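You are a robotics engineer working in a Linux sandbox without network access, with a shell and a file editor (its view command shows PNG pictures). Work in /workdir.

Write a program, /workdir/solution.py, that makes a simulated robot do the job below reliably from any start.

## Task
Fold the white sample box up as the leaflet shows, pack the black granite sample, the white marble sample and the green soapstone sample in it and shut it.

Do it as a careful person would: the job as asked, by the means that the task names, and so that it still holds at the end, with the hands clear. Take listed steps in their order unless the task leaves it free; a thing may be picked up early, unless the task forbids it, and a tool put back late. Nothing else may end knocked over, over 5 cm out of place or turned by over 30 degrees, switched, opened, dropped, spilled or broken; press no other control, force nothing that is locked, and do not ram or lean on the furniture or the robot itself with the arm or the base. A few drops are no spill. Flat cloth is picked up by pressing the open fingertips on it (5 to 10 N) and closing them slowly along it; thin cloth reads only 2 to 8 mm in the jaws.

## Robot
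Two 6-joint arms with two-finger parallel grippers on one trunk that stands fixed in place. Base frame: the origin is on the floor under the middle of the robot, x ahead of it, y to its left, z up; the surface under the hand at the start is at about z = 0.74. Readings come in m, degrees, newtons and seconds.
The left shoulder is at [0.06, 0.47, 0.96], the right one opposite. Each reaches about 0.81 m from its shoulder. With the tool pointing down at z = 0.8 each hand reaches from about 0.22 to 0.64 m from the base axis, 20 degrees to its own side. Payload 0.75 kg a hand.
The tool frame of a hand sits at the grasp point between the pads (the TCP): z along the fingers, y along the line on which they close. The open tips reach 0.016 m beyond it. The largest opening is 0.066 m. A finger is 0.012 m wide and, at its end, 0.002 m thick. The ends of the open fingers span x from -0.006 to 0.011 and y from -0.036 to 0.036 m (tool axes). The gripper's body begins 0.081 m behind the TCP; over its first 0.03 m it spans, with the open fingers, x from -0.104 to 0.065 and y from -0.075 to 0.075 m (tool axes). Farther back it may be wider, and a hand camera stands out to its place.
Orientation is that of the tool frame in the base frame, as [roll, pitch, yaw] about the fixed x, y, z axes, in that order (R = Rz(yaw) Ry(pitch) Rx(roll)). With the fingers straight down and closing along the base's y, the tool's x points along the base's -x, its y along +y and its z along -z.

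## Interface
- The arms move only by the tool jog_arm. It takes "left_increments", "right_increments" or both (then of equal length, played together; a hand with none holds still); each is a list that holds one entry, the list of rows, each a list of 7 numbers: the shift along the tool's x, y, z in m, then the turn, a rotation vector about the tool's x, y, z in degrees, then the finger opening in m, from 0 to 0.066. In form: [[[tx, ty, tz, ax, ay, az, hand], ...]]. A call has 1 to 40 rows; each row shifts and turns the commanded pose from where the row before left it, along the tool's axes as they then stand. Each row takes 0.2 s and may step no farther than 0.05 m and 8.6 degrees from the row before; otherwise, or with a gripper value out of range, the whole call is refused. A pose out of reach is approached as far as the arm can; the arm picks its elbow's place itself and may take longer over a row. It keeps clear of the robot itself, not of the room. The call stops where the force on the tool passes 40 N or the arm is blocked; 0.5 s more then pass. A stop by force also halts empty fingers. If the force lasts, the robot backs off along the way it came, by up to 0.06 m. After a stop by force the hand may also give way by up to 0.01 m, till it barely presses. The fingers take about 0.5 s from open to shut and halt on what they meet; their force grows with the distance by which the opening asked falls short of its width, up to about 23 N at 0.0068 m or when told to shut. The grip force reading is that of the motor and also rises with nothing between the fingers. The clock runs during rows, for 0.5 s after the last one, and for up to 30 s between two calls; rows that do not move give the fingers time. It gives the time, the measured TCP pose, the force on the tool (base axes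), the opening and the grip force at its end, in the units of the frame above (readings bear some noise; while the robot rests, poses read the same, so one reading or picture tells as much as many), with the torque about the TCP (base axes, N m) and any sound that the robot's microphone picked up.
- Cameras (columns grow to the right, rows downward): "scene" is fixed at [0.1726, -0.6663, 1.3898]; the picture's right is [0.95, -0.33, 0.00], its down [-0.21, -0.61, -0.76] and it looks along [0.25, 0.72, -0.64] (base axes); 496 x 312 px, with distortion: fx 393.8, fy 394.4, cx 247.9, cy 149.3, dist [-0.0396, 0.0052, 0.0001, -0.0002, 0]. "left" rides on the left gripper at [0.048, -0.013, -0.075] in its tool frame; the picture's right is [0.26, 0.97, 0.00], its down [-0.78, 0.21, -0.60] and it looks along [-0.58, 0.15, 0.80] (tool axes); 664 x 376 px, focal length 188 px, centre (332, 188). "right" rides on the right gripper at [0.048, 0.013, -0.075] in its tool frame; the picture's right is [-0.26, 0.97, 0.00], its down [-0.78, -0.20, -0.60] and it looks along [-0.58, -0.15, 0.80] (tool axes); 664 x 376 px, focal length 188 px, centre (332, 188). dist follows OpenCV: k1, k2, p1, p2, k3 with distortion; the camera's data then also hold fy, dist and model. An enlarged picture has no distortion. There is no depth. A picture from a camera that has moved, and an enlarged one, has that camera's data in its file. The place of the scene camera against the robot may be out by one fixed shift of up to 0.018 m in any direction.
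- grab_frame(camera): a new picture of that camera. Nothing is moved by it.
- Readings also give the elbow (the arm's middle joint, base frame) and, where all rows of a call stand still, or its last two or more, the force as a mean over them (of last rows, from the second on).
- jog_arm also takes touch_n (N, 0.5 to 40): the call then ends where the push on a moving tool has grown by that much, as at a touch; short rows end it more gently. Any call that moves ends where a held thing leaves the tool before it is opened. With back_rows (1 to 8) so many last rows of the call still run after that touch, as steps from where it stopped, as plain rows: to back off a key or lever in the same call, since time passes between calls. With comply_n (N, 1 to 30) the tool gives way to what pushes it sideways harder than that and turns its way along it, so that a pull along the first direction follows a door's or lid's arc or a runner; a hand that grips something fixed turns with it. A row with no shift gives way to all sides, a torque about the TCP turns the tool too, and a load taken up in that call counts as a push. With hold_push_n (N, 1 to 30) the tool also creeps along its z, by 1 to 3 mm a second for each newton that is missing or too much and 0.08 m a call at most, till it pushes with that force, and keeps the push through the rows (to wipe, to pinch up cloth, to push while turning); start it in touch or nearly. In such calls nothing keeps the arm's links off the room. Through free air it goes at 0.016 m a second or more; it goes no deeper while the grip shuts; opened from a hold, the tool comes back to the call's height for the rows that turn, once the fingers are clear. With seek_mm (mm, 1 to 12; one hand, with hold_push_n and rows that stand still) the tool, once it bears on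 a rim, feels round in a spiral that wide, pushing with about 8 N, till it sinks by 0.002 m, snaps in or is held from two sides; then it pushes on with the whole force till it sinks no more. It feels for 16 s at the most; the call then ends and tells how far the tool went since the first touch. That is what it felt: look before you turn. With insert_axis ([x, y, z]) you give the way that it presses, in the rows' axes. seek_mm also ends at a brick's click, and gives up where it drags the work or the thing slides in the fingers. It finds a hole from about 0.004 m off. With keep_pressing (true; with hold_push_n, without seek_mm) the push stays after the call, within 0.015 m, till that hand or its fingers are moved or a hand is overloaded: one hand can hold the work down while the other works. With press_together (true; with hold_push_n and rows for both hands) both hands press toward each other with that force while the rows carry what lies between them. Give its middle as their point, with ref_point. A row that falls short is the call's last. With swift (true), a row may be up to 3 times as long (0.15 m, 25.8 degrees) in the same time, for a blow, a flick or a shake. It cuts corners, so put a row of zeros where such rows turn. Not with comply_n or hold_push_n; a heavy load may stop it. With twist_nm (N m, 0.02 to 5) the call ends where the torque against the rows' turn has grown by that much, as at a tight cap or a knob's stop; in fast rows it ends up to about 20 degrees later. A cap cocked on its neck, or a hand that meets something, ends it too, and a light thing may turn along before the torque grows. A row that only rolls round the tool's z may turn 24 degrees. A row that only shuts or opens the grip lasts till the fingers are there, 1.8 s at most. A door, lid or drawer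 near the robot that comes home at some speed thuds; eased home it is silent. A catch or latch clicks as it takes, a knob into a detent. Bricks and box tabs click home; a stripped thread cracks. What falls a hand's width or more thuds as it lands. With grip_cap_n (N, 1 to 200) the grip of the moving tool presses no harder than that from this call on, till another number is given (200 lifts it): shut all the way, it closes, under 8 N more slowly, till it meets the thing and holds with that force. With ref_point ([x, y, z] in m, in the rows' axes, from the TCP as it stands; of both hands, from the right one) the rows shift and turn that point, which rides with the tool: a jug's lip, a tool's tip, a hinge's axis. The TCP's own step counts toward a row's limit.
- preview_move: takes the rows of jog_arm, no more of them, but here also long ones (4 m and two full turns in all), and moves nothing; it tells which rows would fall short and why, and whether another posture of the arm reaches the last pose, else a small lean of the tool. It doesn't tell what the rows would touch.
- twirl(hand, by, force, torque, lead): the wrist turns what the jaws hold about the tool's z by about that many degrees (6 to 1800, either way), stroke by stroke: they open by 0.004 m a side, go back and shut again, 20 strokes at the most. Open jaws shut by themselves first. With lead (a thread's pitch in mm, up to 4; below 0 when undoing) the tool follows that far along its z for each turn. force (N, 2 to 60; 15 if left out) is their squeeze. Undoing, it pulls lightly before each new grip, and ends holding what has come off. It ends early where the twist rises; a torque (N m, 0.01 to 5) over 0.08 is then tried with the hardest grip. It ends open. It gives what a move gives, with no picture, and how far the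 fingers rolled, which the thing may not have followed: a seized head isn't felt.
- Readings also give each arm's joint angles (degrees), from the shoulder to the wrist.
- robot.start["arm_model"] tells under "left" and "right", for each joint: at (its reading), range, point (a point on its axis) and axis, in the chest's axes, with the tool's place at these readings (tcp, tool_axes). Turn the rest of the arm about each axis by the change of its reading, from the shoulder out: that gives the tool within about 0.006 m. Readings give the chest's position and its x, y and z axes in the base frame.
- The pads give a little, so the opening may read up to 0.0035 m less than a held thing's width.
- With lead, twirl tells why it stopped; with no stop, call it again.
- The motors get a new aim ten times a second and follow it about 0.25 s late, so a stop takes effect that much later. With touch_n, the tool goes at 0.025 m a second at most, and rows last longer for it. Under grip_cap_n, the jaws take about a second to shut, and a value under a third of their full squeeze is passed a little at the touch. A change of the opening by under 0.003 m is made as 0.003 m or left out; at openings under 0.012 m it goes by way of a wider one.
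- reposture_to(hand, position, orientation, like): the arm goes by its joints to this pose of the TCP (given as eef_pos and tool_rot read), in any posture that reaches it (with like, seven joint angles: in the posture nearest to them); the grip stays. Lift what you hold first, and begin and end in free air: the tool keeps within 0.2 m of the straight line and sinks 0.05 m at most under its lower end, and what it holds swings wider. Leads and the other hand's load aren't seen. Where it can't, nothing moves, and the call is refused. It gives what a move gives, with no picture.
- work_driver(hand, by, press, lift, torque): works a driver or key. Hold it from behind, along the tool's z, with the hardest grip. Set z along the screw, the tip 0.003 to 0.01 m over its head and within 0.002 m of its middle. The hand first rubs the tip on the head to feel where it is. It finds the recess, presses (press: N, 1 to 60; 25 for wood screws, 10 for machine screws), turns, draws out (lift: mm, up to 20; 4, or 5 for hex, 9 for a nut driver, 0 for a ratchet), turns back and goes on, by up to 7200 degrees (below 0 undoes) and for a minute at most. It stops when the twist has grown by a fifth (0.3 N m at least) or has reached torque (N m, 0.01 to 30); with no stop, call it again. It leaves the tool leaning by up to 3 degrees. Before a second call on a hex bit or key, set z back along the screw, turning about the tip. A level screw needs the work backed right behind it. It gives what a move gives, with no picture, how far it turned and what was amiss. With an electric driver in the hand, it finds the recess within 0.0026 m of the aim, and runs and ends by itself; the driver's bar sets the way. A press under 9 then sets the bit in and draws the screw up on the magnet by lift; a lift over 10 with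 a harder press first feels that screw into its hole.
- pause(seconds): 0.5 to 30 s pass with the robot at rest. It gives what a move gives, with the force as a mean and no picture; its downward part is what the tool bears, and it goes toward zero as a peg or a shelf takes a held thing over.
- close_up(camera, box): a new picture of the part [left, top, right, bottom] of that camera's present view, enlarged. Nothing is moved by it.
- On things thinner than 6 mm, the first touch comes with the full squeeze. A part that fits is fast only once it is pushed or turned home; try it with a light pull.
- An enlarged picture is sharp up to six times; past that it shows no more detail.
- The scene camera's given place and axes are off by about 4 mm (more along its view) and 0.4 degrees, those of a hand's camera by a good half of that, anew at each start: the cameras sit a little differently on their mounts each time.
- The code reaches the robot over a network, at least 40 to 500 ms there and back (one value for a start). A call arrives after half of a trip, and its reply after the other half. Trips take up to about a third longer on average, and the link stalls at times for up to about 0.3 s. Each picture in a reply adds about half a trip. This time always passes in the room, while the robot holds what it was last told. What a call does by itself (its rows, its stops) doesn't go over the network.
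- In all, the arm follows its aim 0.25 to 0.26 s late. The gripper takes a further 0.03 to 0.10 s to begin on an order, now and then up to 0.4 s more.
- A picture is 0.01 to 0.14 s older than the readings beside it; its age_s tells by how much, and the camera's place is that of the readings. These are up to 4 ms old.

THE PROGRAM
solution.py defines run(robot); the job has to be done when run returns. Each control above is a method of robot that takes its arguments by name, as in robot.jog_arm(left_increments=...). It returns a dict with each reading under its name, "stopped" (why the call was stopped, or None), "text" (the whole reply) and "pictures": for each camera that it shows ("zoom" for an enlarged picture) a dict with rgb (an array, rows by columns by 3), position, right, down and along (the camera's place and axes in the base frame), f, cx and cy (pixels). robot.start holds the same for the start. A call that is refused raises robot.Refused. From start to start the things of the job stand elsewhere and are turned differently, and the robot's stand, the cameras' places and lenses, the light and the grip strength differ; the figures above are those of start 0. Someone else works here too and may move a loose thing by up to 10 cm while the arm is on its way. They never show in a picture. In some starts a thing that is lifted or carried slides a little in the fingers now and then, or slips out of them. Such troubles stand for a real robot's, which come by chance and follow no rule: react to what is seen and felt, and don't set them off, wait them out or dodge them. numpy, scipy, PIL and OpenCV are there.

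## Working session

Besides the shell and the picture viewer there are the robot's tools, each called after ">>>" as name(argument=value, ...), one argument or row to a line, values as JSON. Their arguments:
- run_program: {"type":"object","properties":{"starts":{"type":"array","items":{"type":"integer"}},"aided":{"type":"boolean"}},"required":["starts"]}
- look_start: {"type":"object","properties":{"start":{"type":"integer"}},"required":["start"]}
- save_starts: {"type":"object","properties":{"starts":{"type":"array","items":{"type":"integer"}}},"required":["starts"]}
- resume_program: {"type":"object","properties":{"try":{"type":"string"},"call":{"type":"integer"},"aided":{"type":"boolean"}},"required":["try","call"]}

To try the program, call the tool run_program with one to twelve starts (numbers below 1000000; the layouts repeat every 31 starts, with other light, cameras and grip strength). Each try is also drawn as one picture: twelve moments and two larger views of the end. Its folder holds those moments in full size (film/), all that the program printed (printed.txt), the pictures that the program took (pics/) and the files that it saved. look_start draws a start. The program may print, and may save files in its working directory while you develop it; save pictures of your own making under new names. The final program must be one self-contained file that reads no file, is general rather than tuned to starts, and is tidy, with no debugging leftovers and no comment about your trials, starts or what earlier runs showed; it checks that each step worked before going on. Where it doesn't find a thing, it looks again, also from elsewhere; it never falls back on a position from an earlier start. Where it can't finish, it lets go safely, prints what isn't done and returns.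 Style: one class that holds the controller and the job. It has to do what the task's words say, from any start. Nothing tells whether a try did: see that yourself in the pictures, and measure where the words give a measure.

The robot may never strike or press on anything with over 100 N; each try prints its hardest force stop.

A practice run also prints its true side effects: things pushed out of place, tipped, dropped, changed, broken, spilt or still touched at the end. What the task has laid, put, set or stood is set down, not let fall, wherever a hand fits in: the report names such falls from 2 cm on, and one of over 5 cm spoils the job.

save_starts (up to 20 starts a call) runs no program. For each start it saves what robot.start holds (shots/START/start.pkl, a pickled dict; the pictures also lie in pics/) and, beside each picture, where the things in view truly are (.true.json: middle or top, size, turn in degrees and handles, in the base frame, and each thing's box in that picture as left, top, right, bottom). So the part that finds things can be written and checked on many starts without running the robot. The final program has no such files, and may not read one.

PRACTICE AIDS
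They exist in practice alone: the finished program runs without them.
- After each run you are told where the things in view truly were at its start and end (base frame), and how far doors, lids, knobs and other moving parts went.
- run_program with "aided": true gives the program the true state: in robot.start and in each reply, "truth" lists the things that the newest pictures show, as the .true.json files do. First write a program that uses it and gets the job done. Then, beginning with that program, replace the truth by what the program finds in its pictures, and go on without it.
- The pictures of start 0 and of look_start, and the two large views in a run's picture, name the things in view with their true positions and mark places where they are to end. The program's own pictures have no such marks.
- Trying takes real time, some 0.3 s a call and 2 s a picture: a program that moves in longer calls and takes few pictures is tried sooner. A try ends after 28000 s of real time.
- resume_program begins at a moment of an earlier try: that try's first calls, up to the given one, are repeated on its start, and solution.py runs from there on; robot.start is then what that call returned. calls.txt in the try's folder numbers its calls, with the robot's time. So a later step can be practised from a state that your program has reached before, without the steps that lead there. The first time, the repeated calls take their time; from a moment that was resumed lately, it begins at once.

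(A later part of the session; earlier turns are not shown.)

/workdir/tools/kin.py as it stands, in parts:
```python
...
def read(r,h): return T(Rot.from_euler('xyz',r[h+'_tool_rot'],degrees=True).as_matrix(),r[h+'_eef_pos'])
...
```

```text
truly, at the start (base frame, m): white sample box middle [0.426, 0.088, 0.741], turned -168.0 degrees; black granite sample middle [0.504, 0.406, 0.749], turned -175.0 degrees; white sample box inside top [0.426, 0.087, 0.743], turned -168.0 degrees; white marble sample middle [0.539, 0.273, 0.749], turned 96.0 degrees; green soapstone sample middle [0.402, -0.325, 0.749], turned -14.0 degrees; white sample box right back ear middle [0.314, -0.031, 0.741], turned to 0.0 degrees (shut 90.0, open 0.0); white sample box right lid wing middle [0.343, -0.119, 0.741], turned to 0.0 degrees (shut 90.0, open 0.0); white sample box inner wall middle [0.396, 0.231, 0.741], turned to 0.0 degrees (shut 90.0, open 0.0); white sample box wall top middle [0.401, 0.206, 0.741], turned to -0.0 degrees (shut 90.0, open 0.0); white sample box back wall middle [0.445, -0.004, 0.741], turned to -0.0 degrees (shut 90.0, open 0.0); white sample box lid middle [0.464, -0.091, 0.741], turned to -0.0 degrees (shut 90.0, open 0.0); white sample box front wall middle [0.407, 0.181, 0.741], turned to -0.0 degrees (shut 90.0, open 0.0); white sample box right side middle [0.295, 0.061, 0.741], turned to 0.0 degrees (shut 90.0, open 0.0); white sample box right front ear middle [0.275, 0.155, 0.741], turned to -0.0 degrees (shut 90.0, open 0.0); white sample box lid flap middle [0.481, -0.174, 0.741], turned to 0.0 degrees (shut 90.0, open 0.0); white sample box left front ear middle [0.537, 0.211, 0.741], turned to -0.0 degrees (shut 90.0, open 0.0)
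truly, at the end (base frame, m): white sample box inside top [0.423, 0.046, 0.743], turned 178.0 degrees; white sample box wall top middle [0.426, 0.116, 0.787], turned to 89.3 degrees (shut 90.0, open 0.0); white sample box front wall middle [0.426, 0.12, 0.764], turned to 89.3 degrees (shut 90.0, open 0.0); white sample box inner wall middle [0.426, 0.112, 0.765], turned to 89.8 degrees (shut 90.0, open 0.0); white sample box lid flap middle [0.426, 0.108, 0.765], turned to 86.0 degrees (shut 90.0, open 0.0); white sample box right side middle [0.311, 0.053, 0.764], turned to 89.9 degrees (shut 90.0, open 0.0); white sample box right lid wing middle [0.319, 0.048, 0.768], turned to 100.7 degrees (shut 90.0, open 0.0); white sample box lid middle [0.423, 0.041, 0.785], turned to 93.7 degrees (shut 90.0, open 0.0); white sample box back wall middle [0.42, -0.025, 0.764], turned to 87.5 degrees (shut 90.0, open 0.0); white sample box left lid wing middle [0.527, 0.039, 0.768], turned to 100.4 degrees (shut 90.0, open 0.0); white sample box left side middle [0.534, 0.043, 0.764], turned to 89.7 degrees (shut 90.0, open 0.0)
truly, parts that move: white sample box right back ear turns from 90 (shut) to 0 (open) degrees: 0 at the start, -36.4 to 172 on the way, 91.6 at the end; white sample box right lid wing turns from 90 (shut) to 0 (open) degrees: 0 at the start, 0 to 172 on the way, 100.7 at the end; white sample box inner wall turns from 90 (shut) to 0 (open) degrees: 0 at the start, -0.1 to 110 on the way, 89.8 at the end; white sample box wall top turns from 90 (shut) to 0 (open) degrees: -0 at the start, -0.6 to 97 on the way, 89.3 at the end; white sample box back wall turns from 90 (shut) to 0 (open) degrees: -0 at the start, -0.3 to 90.8 on the way, 87.5 at the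 end; white sample box lid turns from 90 (shut) to 0 (open) degrees: -0 at the start, -1.6 to 93.8 on the way, 93.7 at the end; white sample box front wall turns from 90 (shut) to 0 (open) degrees: -0 at the start, -0.1 to 93.3 on the way, 89.3 at the end; white sample box right side turns from 90 (shut) to 0 (open) degrees: 0 at the start, 0 to 148.1 on the way, 89.9 at the end
The box is folded, packed and shut.

start 235: the program ran to its end; ended at 1278 s after 501 calls; force stops 1, the hardest at 40 N; side effects: none; picture: runs/071_start235/film.png
truly, at the start (base frame, m): white sample box middle [0.396, 0.019, 0.741], turned -171.0 degrees; black granite sample middle [0.347, 0.387, 0.749], turned -31.0 degrees; white sample box inside top [0.397, 0.017, 0.743], turned -171.0 degrees; white marble sample middle [0.459, 0.362, 0.749], turned -65.0 degrees; green soapstone sample middle [0.306, -0.311, 0.749], turned 130.0 degrees; white sample box inner wall middle [0.374, 0.163, 0.741], turned to 0.0 degrees (shut 90.0, open 0.0); white sample box wall top middle [0.378, 0.138, 0.741], turned to -0.0 degrees (shut 90.0, open 0.0); white sample box left front ear middle [0.514, 0.135, 0.741], turned to -0.0 degrees (shut 90.0, open 0.0); white sample box right back ear middle [0.278, -0.094, 0.741], turned to 0.0 degrees (shut 90.0, open 0.0); white sample box right side middle [0.264, -0.002, 0.741], turned to 0.0 degrees (shut 90.0, open 0.0); white sample box front wall middle [0.382, 0.112, 0.741], turned to -0.0 degrees (shut 90.0, open 0.0); white sample box back wall middle [0.411, -0.074, 0.741], turned to -0.0 degrees (shut 90.0, open 0.0); white sample box right lid wing middle [0.303, -0.184, 0.741], turned to 0.0 degrees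 (shut 90.0, open 0.0); white sample box right front ear middle [0.249, 0.094, 0.741], turned to -0.0 degrees (shut 90.0, open 0.0); white sample box lid middle [0.425, -0.162, 0.741], turned to -0.0 degrees (shut 90.0, open 0.0); white sample box left side middle [0.529, 0.039, 0.741], turned to 0.0 degrees (shut 90.0, open 0.0)
truly, at the end (base frame, m): white sample box inside top [0.401, 0.052, 0.743], turned -180.0 degrees; white sample box wall top middle [0.4, 0.122, 0.787], turned to 89.3 degrees (shut 90.0, open 0.0); white sample box front wall middle [0.4, 0.126, 0.764], turned to 89.3 degrees (shut 90.0, open 0.0); white sample box inner wall middle [0.4, 0.118, 0.765], turned to 89.8 degrees (shut 90.0, open 0.0); white sample box lid flap middle [0.4, 0.114, 0.767], turned to 86.3 degrees (shut 90.0, open 0.0); white sample box lid middle [0.401, 0.047, 0.786], turned to 93.2 degrees (shut 90.0, open 0.0); white sample box right side middle [0.289, 0.053, 0.764], turned to 89.5 degrees (shut 90.0, open 0.0); white sample box back wall middle [0.401, -0.019, 0.764], turned to 87.3 degrees (shut 90.0, open 0.0); white sample box left side middle [0.513, 0.055, 0.764], turned to 89.5 degrees (shut 90.0, open 0.0)
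truly, parts that move: white sample box inner wall turns from 90 (shut) to 0 (open) degrees: 0 at the start, 0 to 110.2 on the way, 89.8 at the end; white sample box wall top turns from 90 (shut) to 0 (open) degrees: -0 at the start, -0 to 96.6 on the way, 89.3 at the end; white sample box left front ear turns from 90 (shut) to 0 (open) degrees: -0 at the start, -76.7 to 162.1 on the way, 89.6 at the end; white sample box right back ear turns from 90 (shut) to 0 (open) degrees: 0 at the start, -40.7 to 172 on the way, 95.6 at the end; white sample box right side turns from 90 (shut) to 0 (open) degrees: 0 at the start, 0 to 149.2 on the way, 89.5 at the end; white sample box front wall turns from 90 (shut) to 0 (open) degrees: -0 at the start, -0.1 to 92.2 on the way, 89.3 at the end; white sample box back wall turns from 90 (shut) to 0 (open) degrees: -0 at the start, -0.7 to 90.7 on the way, 87.3 at the end; white sample box right lid wing turns from 90 (shut) to 0 (open) degrees: 0 at the start, 0 to 172 on the way, 99.7 at the end
The box is folded, packed and shut.

start 238: the program ran to its end; ended at 1101 s after 480 calls; force stops 2, the hardest at 40 N; side effects: none; picture: runs/071_start238/film.png
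truly, at the start (base frame, m): white sample box middle [0.358, 0.124, 0.741], turned 152.0 degrees; black granite sample middle [0.479, 0.426, 0.749], turned -177.0 degrees; white sample box inside top [0.357, 0.122, 0.743], turned 152.0 degrees; white marble sample middle [0.345, 0.388, 0.749], turned -84.0 degrees; green soapstone sample middle [0.463, -0.277, 0.749], turned 31.0 degrees; white sample box back wall middle [0.313, 0.041, 0.741], turned to -0.0 degrees (shut 90.0, open 0.0); white sample box lid middle [0.271, -0.037, 0.741], turned to -0.0 degrees (shut 90.0, open 0.0); white sample box left back ear middle [0.431, -0.022, 0.741], turned to 0.0 degrees (shut 90.0, open 0.0); white sample box left lid wing middle [0.378, -0.099, 0.741], turned to 0.0 degrees (shut 90.0, open 0.0); white sample box left side middle [0.476, 0.06, 0.741], turned to 0.0 degrees (shut 90.0, open 0.0); white sample box inner wall middle [0.428, 0.252, 0.741], turned to -0.0 degrees (shut 90.0, open 0.0); white sample box lid flap middle [0.23, -0.112, 0.741], turned to 0.0 degrees (shut 90.0, open 0.0); white sample box wall top middle [0.415, 0.229, 0.741], turned to -0.0 degrees (shut 90.0, open 0.0); white sample box right back ear middle [0.196, 0.105, 0.741], turned to 0.0 degrees (shut 90.0, open 0.0); white sample box right lid wing middle [0.16, 0.019, 0.741], turned to 0.0 degrees (shut 90.0, open 0.0); white sample box front wall middle [0.403, 0.207, 0.741], turned to -0.0 degrees (shut 90.0, open 0.0)
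truly, at the end (base frame, m): white sample box inside top [0.36, 0.049, 0.743], turned -159.0 degrees; white sample box wall top middle [0.335, 0.114, 0.787], turned to 87.9 degrees (shut 90.0, open 0.0); white sample box front wall middle [0.334, 0.117, 0.764], turned to 89.3 degrees (shut 90.0, open 0.0); white sample box lid flap middle [0.338, 0.107, 0.762], turned to 86.3 degrees (shut 90.0, open 0.0); white sample box lid middle [0.361, 0.045, 0.783], turned to 93.7 degrees (shut 90.0, open 0.0); white sample box left side middle [0.464, 0.09, 0.764], turned to 89.5 degrees (shut 90.0, open 0.0); white sample box left lid wing middle [0.458, 0.084, 0.766], turned to 99.2 degrees (shut 90.0, open 0.0); white sample box back wall middle [0.385, -0.017, 0.764], turned to 89.1 degrees (shut 90.0, open 0.0); white sample box right side middle [0.255, 0.011, 0.764], turned to 89.5 degrees (shut 90.0, open 0.0)
truly, parts that move: white sample box back wall turns from 90 (shut) to 0 (open) degrees: -0 at the start, -0.5 to 90.7 on the way, 89.1 at the end; white sample box lid turns from 90 (shut) to 0 (open) degrees: -0 at the start, -1.8 to 93.7 on the way, 93.7 at the end; white sample box left back ear turns from 90 (shut) to 0 (open) degrees: 0 at the start, -78.4 to 172 on the way, 89.8 at the end; white sample box left lid wing turns from 90 (shut) to 0 (open) degrees: 0 at the start, 0 to 172 on the way, 99.2 at the end; white sample box left side turns from 90 (shut) to 0 (open) degrees: 0 at the start, 0 to 160.8 on the way, 89.5 at the end; white sample box inner wall turns from 90 (shut) to 0 (open) degrees: -0 at the start, -0 to 110.6 on the way, 91.2 at the end; white sample box lid flap turns from 90 (shut) to 0 (open) degrees: 0 at the start, 0 to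 126.9 on the way, 86.3 at the end; white sample box wall top turns from 90 (shut) to 0 (open) degrees: -0 at the start, -0 to 95.3 on the way, 87.9 at the end
The box is folded, packed and shut.

start 241: the program ran to its end; ended at 1120 s after 466 calls; force stops 0; side effects: none; picture: runs/071_start241/film.png
truly, at the start (base frame, m): white sample box middle [0.364, 0.029, 0.741], turned 175.0 degrees; black granite sample middle [0.51, 0.432, 0.749], turned 108.0 degrees; white sample box inside top [0.364, 0.028, 0.743], turned 175.0 degrees; white marble sample middle [0.31, 0.36, 0.749], turned -32.0 degrees; green soapstone sample middle [0.312, -0.338, 0.749], turned -59.0 degrees; white sample box back wall middle [0.356, -0.065, 0.741], turned to -0.0 degrees (shut 90.0, open 0.0); white sample box lid middle [0.348, -0.153, 0.741], turned to -0.0 degrees (shut 90.0, open 0.0); white sample box right back ear middle [0.222, -0.052, 0.741], turned to 0.0 degrees (shut 90.0, open 0.0); white sample box right side middle [0.23, 0.041, 0.741], turned to 0.0 degrees (shut 90.0, open 0.0); white sample box inner wall middle [0.377, 0.174, 0.741], turned to 0.0 degrees (shut 90.0, open 0.0); white sample box left back ear middle [0.489, -0.076, 0.741], turned to 0.0 degrees (shut 90.0, open 0.0); white sample box front wall middle [0.373, 0.123, 0.741], turned to -0.0 degrees (shut 90.0, open 0.0); white sample box left side middle [0.498, 0.017, 0.741], turned to 0.0 degrees (shut 90.0, open 0.0); white sample box wall top middle [0.375, 0.149, 0.741], turned to -0.0 degrees (shut 90.0, open 0.0); white sample box right lid wing middle [0.224, -0.145, 0.741], turned to 0.0 degrees (shut 90.0, open 0.0); white sample box left lid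 wing middle [0.471, -0.167, 0.741], turned to 0.0 degrees (shut 90.0, open 0.0)
truly, at the end (base frame, m): white sample box inside top [0.398, 0.041, 0.743], turned -180.0 degrees; white sample box wall top middle [0.398, 0.111, 0.787], turned to 89.9 degrees (shut 90.0, open 0.0); white sample box front wall middle [0.398, 0.115, 0.764], turned to 89.3 degrees (shut 90.0, open 0.0); white sample box lid flap middle [0.398, 0.103, 0.769], turned to 87.2 degrees (shut 90.0, open 0.0); white sample box right side middle [0.287, 0.043, 0.764], turned to 89.7 degrees (shut 90.0, open 0.0); white sample box lid middle [0.398, 0.036, 0.787], turned to 92.3 degrees (shut 90.0, open 0.0); white sample box back wall middle [0.398, -0.03, 0.764], turned to 87.3 degrees (shut 90.0, open 0.0); white sample box left side middle [0.51, 0.043, 0.764], turned to 89.6 degrees (shut 90.0, open 0.0)
truly, parts that move: white sample box back wall turns from 90 (shut) to 0 (open) degrees: -0 at the start, -0.3 to 90.7 on the way, 87.3 at the end; white sample box lid turns from 90 (shut) to 0 (open) degrees: -0 at the start, -1.5 to 92.4 on the way, 92.3 at the end; white sample box right back ear turns from 90 (shut) to 0 (open) degrees: 0 at the start, -78.9 to 172 on the way, 90.2 at the end; white sample box right side turns from 90 (shut) to 0 (open) degrees: 0 at the start, 0 to 161.1 on the way, 89.7 at the end; white sample box inner wall turns from 90 (shut) to 0 (open) degrees: 0 at the start, 0 to 110.3 on the way, 89.2 at the end; white sample box left back ear turns from 90 (shut) to 0 (open) degrees: 0 at the start, -78.9 to 172 on the way, 90.1 at the end; white sample box front wall turns from 90 (shut) to 0 (open) degrees: -0 at the start, -0.1 to 92.6 on the way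, 89.3 at the end; white sample box left side turns from 90 (shut) to 0 (open) degrees: 0 at the start, 0 to 160.9 on the way, 89.6 at the end
The box is folded, packed and shut.

start 244: the program ran to its end; ended at 1194 s after 518 calls; force stops 0; side effects: none; picture: runs/071_start244/film.png
truly, at the start (base frame, m): white sample box middle [0.442, 0.13, 0.741], turned 173.0 degrees; black granite sample middle [0.345, 0.429, 0.749], turned -80.0 degrees; white sample box inside top [0.442, 0.128, 0.743], turned 173.0 degrees; white marble sample middle [0.473, 0.453, 0.749], turned -103.0 degrees; green soapstone sample middle [0.317, -0.305, 0.749], turned -23.0 degrees; white sample box right lid wing middle [0.298, -0.041, 0.741], turned to 0.0 degrees (shut 90.0, open 0.0); white sample box lid middle [0.421, -0.052, 0.741], turned to -0.0 degrees (shut 90.0, open 0.0); white sample box right back ear middle [0.298, 0.052, 0.741], turned to 0.0 degrees (shut 90.0, open 0.0); white sample box back wall middle [0.431, 0.036, 0.741], turned to -0.0 degrees (shut 90.0, open 0.0); white sample box lid flap middle [0.411, -0.136, 0.741], turned to 0.0 degrees (shut 90.0, open 0.0); white sample box right side middle [0.309, 0.145, 0.741], turned to 0.0 degrees (shut 90.0, open 0.0); white sample box left lid wing middle [0.544, -0.07, 0.741], turned to 0.0 degrees (shut 90.0, open 0.0); white sample box inner wall middle [0.459, 0.274, 0.741], turned to 0.0 degrees (shut 90.0, open 0.0); white sample box wall top middle [0.456, 0.249, 0.741], turned to -0.0 degrees (shut 90.0, open 0.0); white sample box right front ear middle [0.32, 0.241, 0.741], turned to -0.0 degrees (shut 90.0, open 0.0); white sample box left back ear middle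 [0.564, 0.021, 0.741], turned to 0.0 degrees (shut 90.0, open 0.0)
truly, at the end (base frame, m): white sample box inside top [0.405, 0.044, 0.743], turned 180.0 degrees; white sample box wall top middle [0.405, 0.114, 0.787], turned to 89.0 degrees (shut 90.0, open 0.0); white sample box front wall middle [0.405, 0.118, 0.764], turned to 89.3 degrees (shut 90.0, open 0.0); white sample box inner wall middle [0.405, 0.111, 0.765], turned to 90.1 degrees (shut 90.0, open 0.0); white sample box right lid wing middle [0.301, 0.042, 0.77], turned to 99.9 degrees (shut 90.0, open 0.0); white sample box right side middle [0.293, 0.047, 0.764], turned to 89.4 degrees (shut 90.0, open 0.0); white sample box lid middle [0.405, 0.039, 0.787], turned to 92.3 degrees (shut 90.0, open 0.0); white sample box back wall middle [0.405, -0.027, 0.764], turned to 87.2 degrees (shut 90.0, open 0.0); white sample box left side middle [0.517, 0.045, 0.764], turned to 89.5 degrees (shut 90.0, open 0.0)
truly, parts that move: white sample box right lid wing turns from 90 (shut) to 0 (open) degrees: 0 at the start, 0 to 172 on the way, 99.9 at the end; white sample box lid turns from 90 (shut) to 0 (open) degrees: -0 at the start, -1.6 to 92.3 on the way, 92.3 at the end; white sample box right back ear turns from 90 (shut) to 0 (open) degrees: 0 at the start, -78 to 172 on the way, 89.6 at the end; white sample box back wall turns from 90 (shut) to 0 (open) degrees: -0 at the start, -0.5 to 90.7 on the way, 87.2 at the end; white sample box lid flap turns from 90 (shut) to 0 (open) degrees: 0 at the start, 0 to 130.9 on the way, 87.2 at the end; white sample box right side turns from 90 (shut) to 0 (open) degrees: 0 at the start, 0 to 160.6 on the way, 89.4 at the end; white sample box left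 lid wing turns from 90 (shut) to 0 (open) degrees: 0 at the start, 0 to 172 on the way, 100.1 at the end; white sample box inner wall turns from 90 (shut) to 0 (open) degrees: 0 at the start, 0 to 103.3 on the way, 90.1 at the end
The box is folded, packed and shut.

start 247: the program ran to its end; ended at 1220 s after 457 calls; force stops 1, the hardest at 40 N; side effects: none; picture: runs/071_start247/film.png
truly, at the start (base frame, m): white sample box middle [0.351, -0.037, 0.741], turned 29.0 degrees; black granite sample middle [0.375, 0.397, 0.749], turned -90.0 degrees; white sample box inside top [0.35, -0.036, 0.743], turned 29.0 degrees; white marble sample middle [0.437, 0.307, 0.749], turned -132.0 degrees; green soapstone sample middle [0.362, -0.36, 0.749], turned -14.0 degrees; white sample box front wall middle [0.397, -0.119, 0.741], turned to -0.0 degrees (shut 90.0, open 0.0); white sample box left front ear middle [0.282, -0.187, 0.741], turned to -0.0 degrees (shut 90.0, open 0.0); white sample box right lid wing middle [0.368, 0.186, 0.741], turned to 0.0 degrees (shut 90.0, open 0.0); white sample box wall top middle [0.41, -0.142, 0.741], turned to -0.0 degrees (shut 90.0, open 0.0); white sample box left side middle [0.234, -0.103, 0.741], turned to 0.0 degrees (shut 90.0, open 0.0); white sample box inner wall middle [0.422, -0.164, 0.741], turned to 0.0 degrees (shut 90.0, open 0.0); white sample box lid flap middle [0.22, 0.196, 0.741], turned to 0.0 degrees (shut 90.0, open 0.0); white sample box lid middle [0.261, 0.122, 0.741], turned to -0.0 degrees (shut 90.0, open 0.0); white sample box right back ear middle [0.422, 0.11, 0.741], turned to 0.0 degrees (shut 90.0, open 0.0); white sample box back wall middle [0.305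, 0.045, 0.741], turned to -0.0 degrees (shut 90.0, open 0.0); white sample box left back ear middle [0.188, -0.021, 0.741], turned to 0.0 degrees (shut 90.0, open 0.0)
truly, at the end (base frame, m): white sample box inside top [0.366, -0.007, 0.743], turned 15.0 degrees; white sample box wall top middle [0.384, -0.075, 0.787], turned to 88.9 degrees (shut 90.0, open 0.0); white sample box front wall middle [0.385, -0.078, 0.764], turned to 89.3 degrees (shut 90.0, open 0.0); white sample box back wall middle [0.348, 0.062, 0.764], turned to 87.2 degrees (shut 90.0, open 0.0); white sample box lid flap middle [0.382, -0.067, 0.77], turned to 87.4 degrees (shut 90.0, open 0.0); white sample box left side middle [0.258, -0.037, 0.764], turned to 89.6 degrees (shut 90.0, open 0.0); white sample box lid middle [0.364, -0.002, 0.787], turned to 92.0 degrees (shut 90.0, open 0.0); white sample box right side middle [0.474, 0.02, 0.764], turned to 89.6 degrees (shut 90.0, open 0.0)
truly, parts that move: white sample box front wall turns from 90 (shut) to 0 (open) degrees: -0 at the start, -0.1 to 90.8 on the way, 89.3 at the end; white sample box left front ear turns from 90 (shut) to 0 (open) degrees: -0 at the start, -45.1 to 168.3 on the way, 89.6 at the end; white sample box right lid wing turns from 90 (shut) to 0 (open) degrees: 0 at the start, 0 to 172 on the way, 100.5 at the end; white sample box wall top turns from 90 (shut) to 0 (open) degrees: -0 at the start, -0 to 96.2 on the way, 88.9 at the end; white sample box left side turns from 90 (shut) to 0 (open) degrees: 0 at the start, 0 to 150.3 on the way, 89.6 at the end; white sample box inner wall turns from 90 (shut) to 0 (open) degrees: 0 at the start, 0 to 110.2 on the way, 90.2 at the end; white sample box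 lid flap turns from 90 (shut) to 0 (open) degrees: 0 at the start, 0 to 134.6 on the way, 87.4 at the end; white sample box lid turns from 90 (shut) to 0 (open) degrees: -0 at the start, -3.1 to 93.5 on the way, 92 at the end
The box is folded, packed and shut.
```

View /workdir/runs/071_start247/film.png

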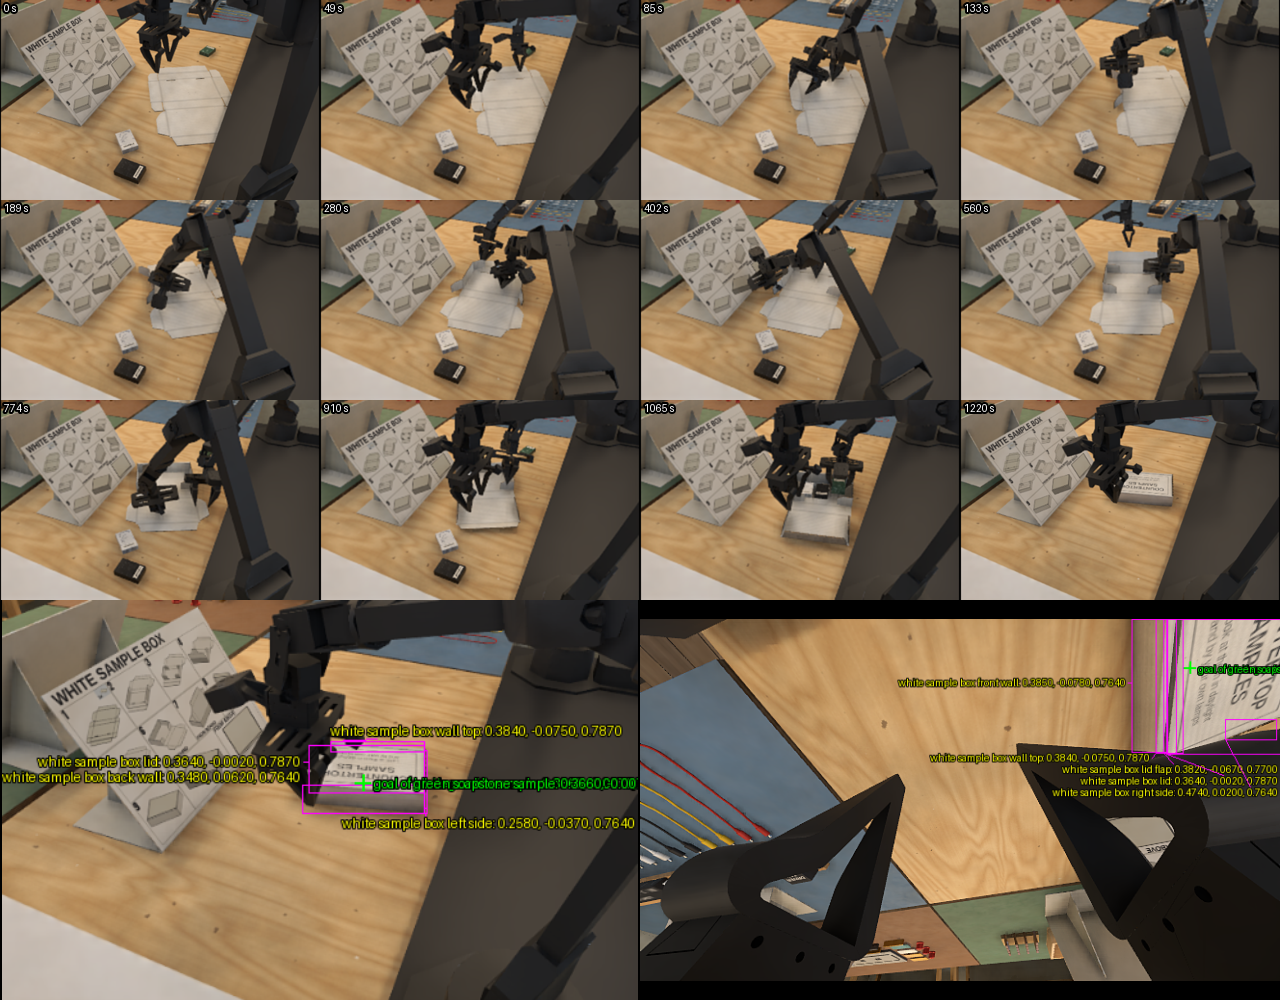

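```bash
cd /workdir; ls runs/071_start247 runs/071_start247/film; ls runs/071_start247/pics | tail -8; tail -5 runs/071_start247/calls.txt | cut -c1-200
```

```text
runs/071_start247:
calls.txt
film
film.png
pics
printed.txt
solution.py

runs/071_start247/film:
00_0s.png
01_49s.png
02_85s.png
03_133s.png
04_189s.png
05_280s.png
06_402s.png
07_560s.png
08_774s.png
09_910s.png
10_1065s.png
11_1220s.png
482_left.json
482_left.png
490_right.json
490_right.png
509_right.json
509_right.png
511_right.json
511_right.png
453 1204.6 s grab_frame
454 1214.7 s jog_arm
455 1215.0 s grab_frame
456 1217.4 s jog_arm
457 1220.0 s jog_arm
```

```bash
cd /workdir; cat > tools/packed_view.py <<'E'
import sys,glob,cv2,numpy as np
run=sys.argv[1]; backs=[int(x) for x in sys.argv[2].split(',')]
tiles=[]
for d in sorted(glob.glob(f'runs/{int(run):03d}_start*')):
    ps=sorted(glob.glob(d+'/pics/*.png'))
    for b in backs:
        im=cv2.resize(cv2.imread(ps[-b]),(426,241),interpolation=cv2.INTER_AREA)
        cv2.putText(im,d[-3:]+' '+ps[-b].split('/')[-1],(4,16),0,.5,(0,255,255),1); tiles.append(im)
while len(tiles)%3: tiles.append(tiles[0]*0)
cv2.imwrite('/tmp/m.png',np.vstack([np.hstack(tiles[i:i+3]) for i in range(0,len(tiles),3)]))
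E
python3 tools/packed_view.py 71 4; ls runs/071_start247/pics/*.png | tail -12
```

```text
runs/071_start247/pics/428_left.png
runs/071_start247/pics/435_left.png
runs/071_start247/pics/442_right.png
runs/071_start247/pics/450_right.png
runs/071_start247/pics/459_left.png
runs/071_start247/pics/467_left.png
runs/071_start247/pics/473_left.png
runs/071_start247/pics/478_left.png
runs/071_start247/pics/482_left.png
runs/071_start247/pics/490_right.png
runs/071_start247/pics/509_right.png
runs/071_start247/pics/511_right.png
```

View /tmp/m.png

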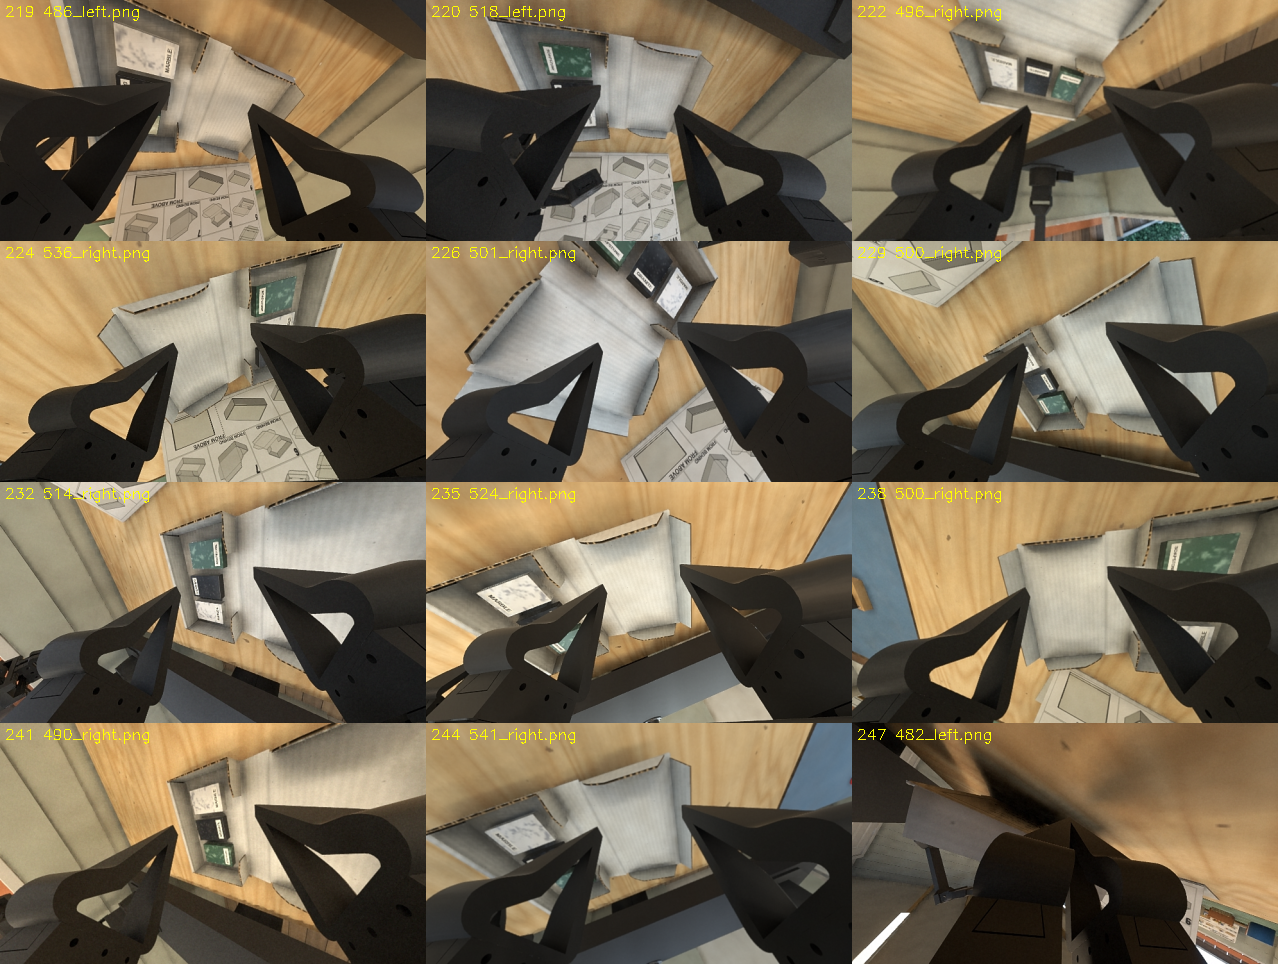

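```bash
cd /workdir; python3 - <<'E'
import glob,cv2,numpy as np
rows=[]
for s,bs in ((219,(5,6,7,8)),(220,(5,6,7,8)),(224,(5,6,7,8)),(235,(5,6,7,8)),(238,(5,6,7,8)),(244,(5,6,7,8)),(247,(6,7,8,9))):
    ps=sorted(glob.glob(f'runs/071_start{s}/pics/*.png')); t=[]
    for b in bs:
        im=cv2.resize(cv2.imread(ps[-b]),(332,188),interpolation=cv2.INTER_AREA); cv2.putText(im,f'{s} '+ps[-b].split('/')[-1],(4,14),0,.45,(0,255,255),1); t.append(im)
    rows.append(np.hstack(t))
cv2.imwrite('/tmp/m.png',np.vstack(rows))
E
```

```text
(no output)
```

View /tmp/m.png

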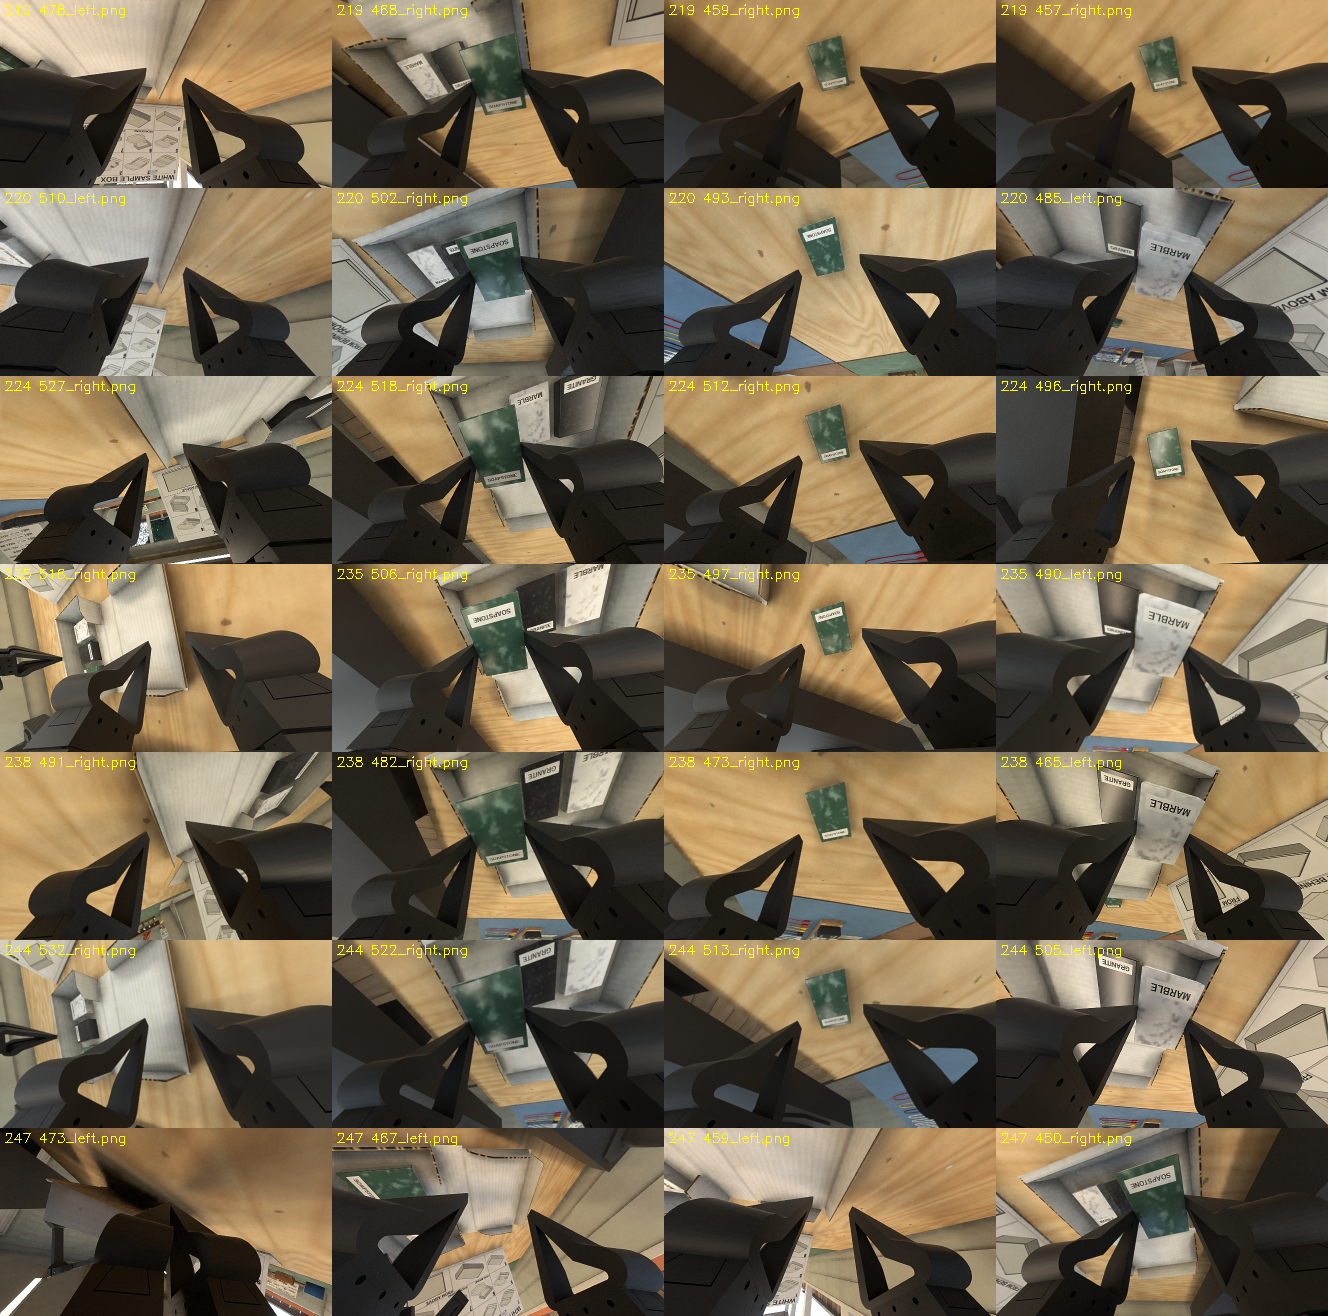

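```bash
cd /workdir; python3 - <<'E'
import ast,re,collections
src=open('solution.py').read(); t=ast.parse(src)
names=collections.Counter(re.findall(r'[A-Za-z_]\w*',src))
defs=[n.name for n in ast.walk(t) if isinstance(n,(ast.FunctionDef,ast.ClassDef))]
consts=[x.id for n in t.body if isinstance(n,ast.Assign) for tg in n.targets for x in ast.walk(tg) if isinstance(x,ast.Name)]
print('unused:',[d for d in defs+consts if names[d]<2 and d!='__init__'])
for f in ast.walk(t):
    if isinstance(f,ast.FunctionDef):
        st={x.id for x in ast.walk(f) if isinstance(x,ast.Name) and isinstance(x.ctx,ast.Store)}|{a.arg for a in f.args.args}
        ld={x.id for x in ast.walk(f) if isinstance(x,ast.Name) and isinstance(x.ctx,ast.Load)}
        u=st-ld-{'_','self'}
        if u: print('unused local',f.name,u)
print([l for l in src.split('\n') if re.search(r'trial|earlier|debug|TODO|start \d|layout|print\(',l)])
E
cmp solution.py tools/final_071.py && echo same
```

```text
unused: []
unused local lift_lid {'stroke'}
['            print(f"Not done: {\', \'.join(what for what, _ in stages)} ({trouble}).")', '            print("The box is folded, packed and shut.")']
same
```

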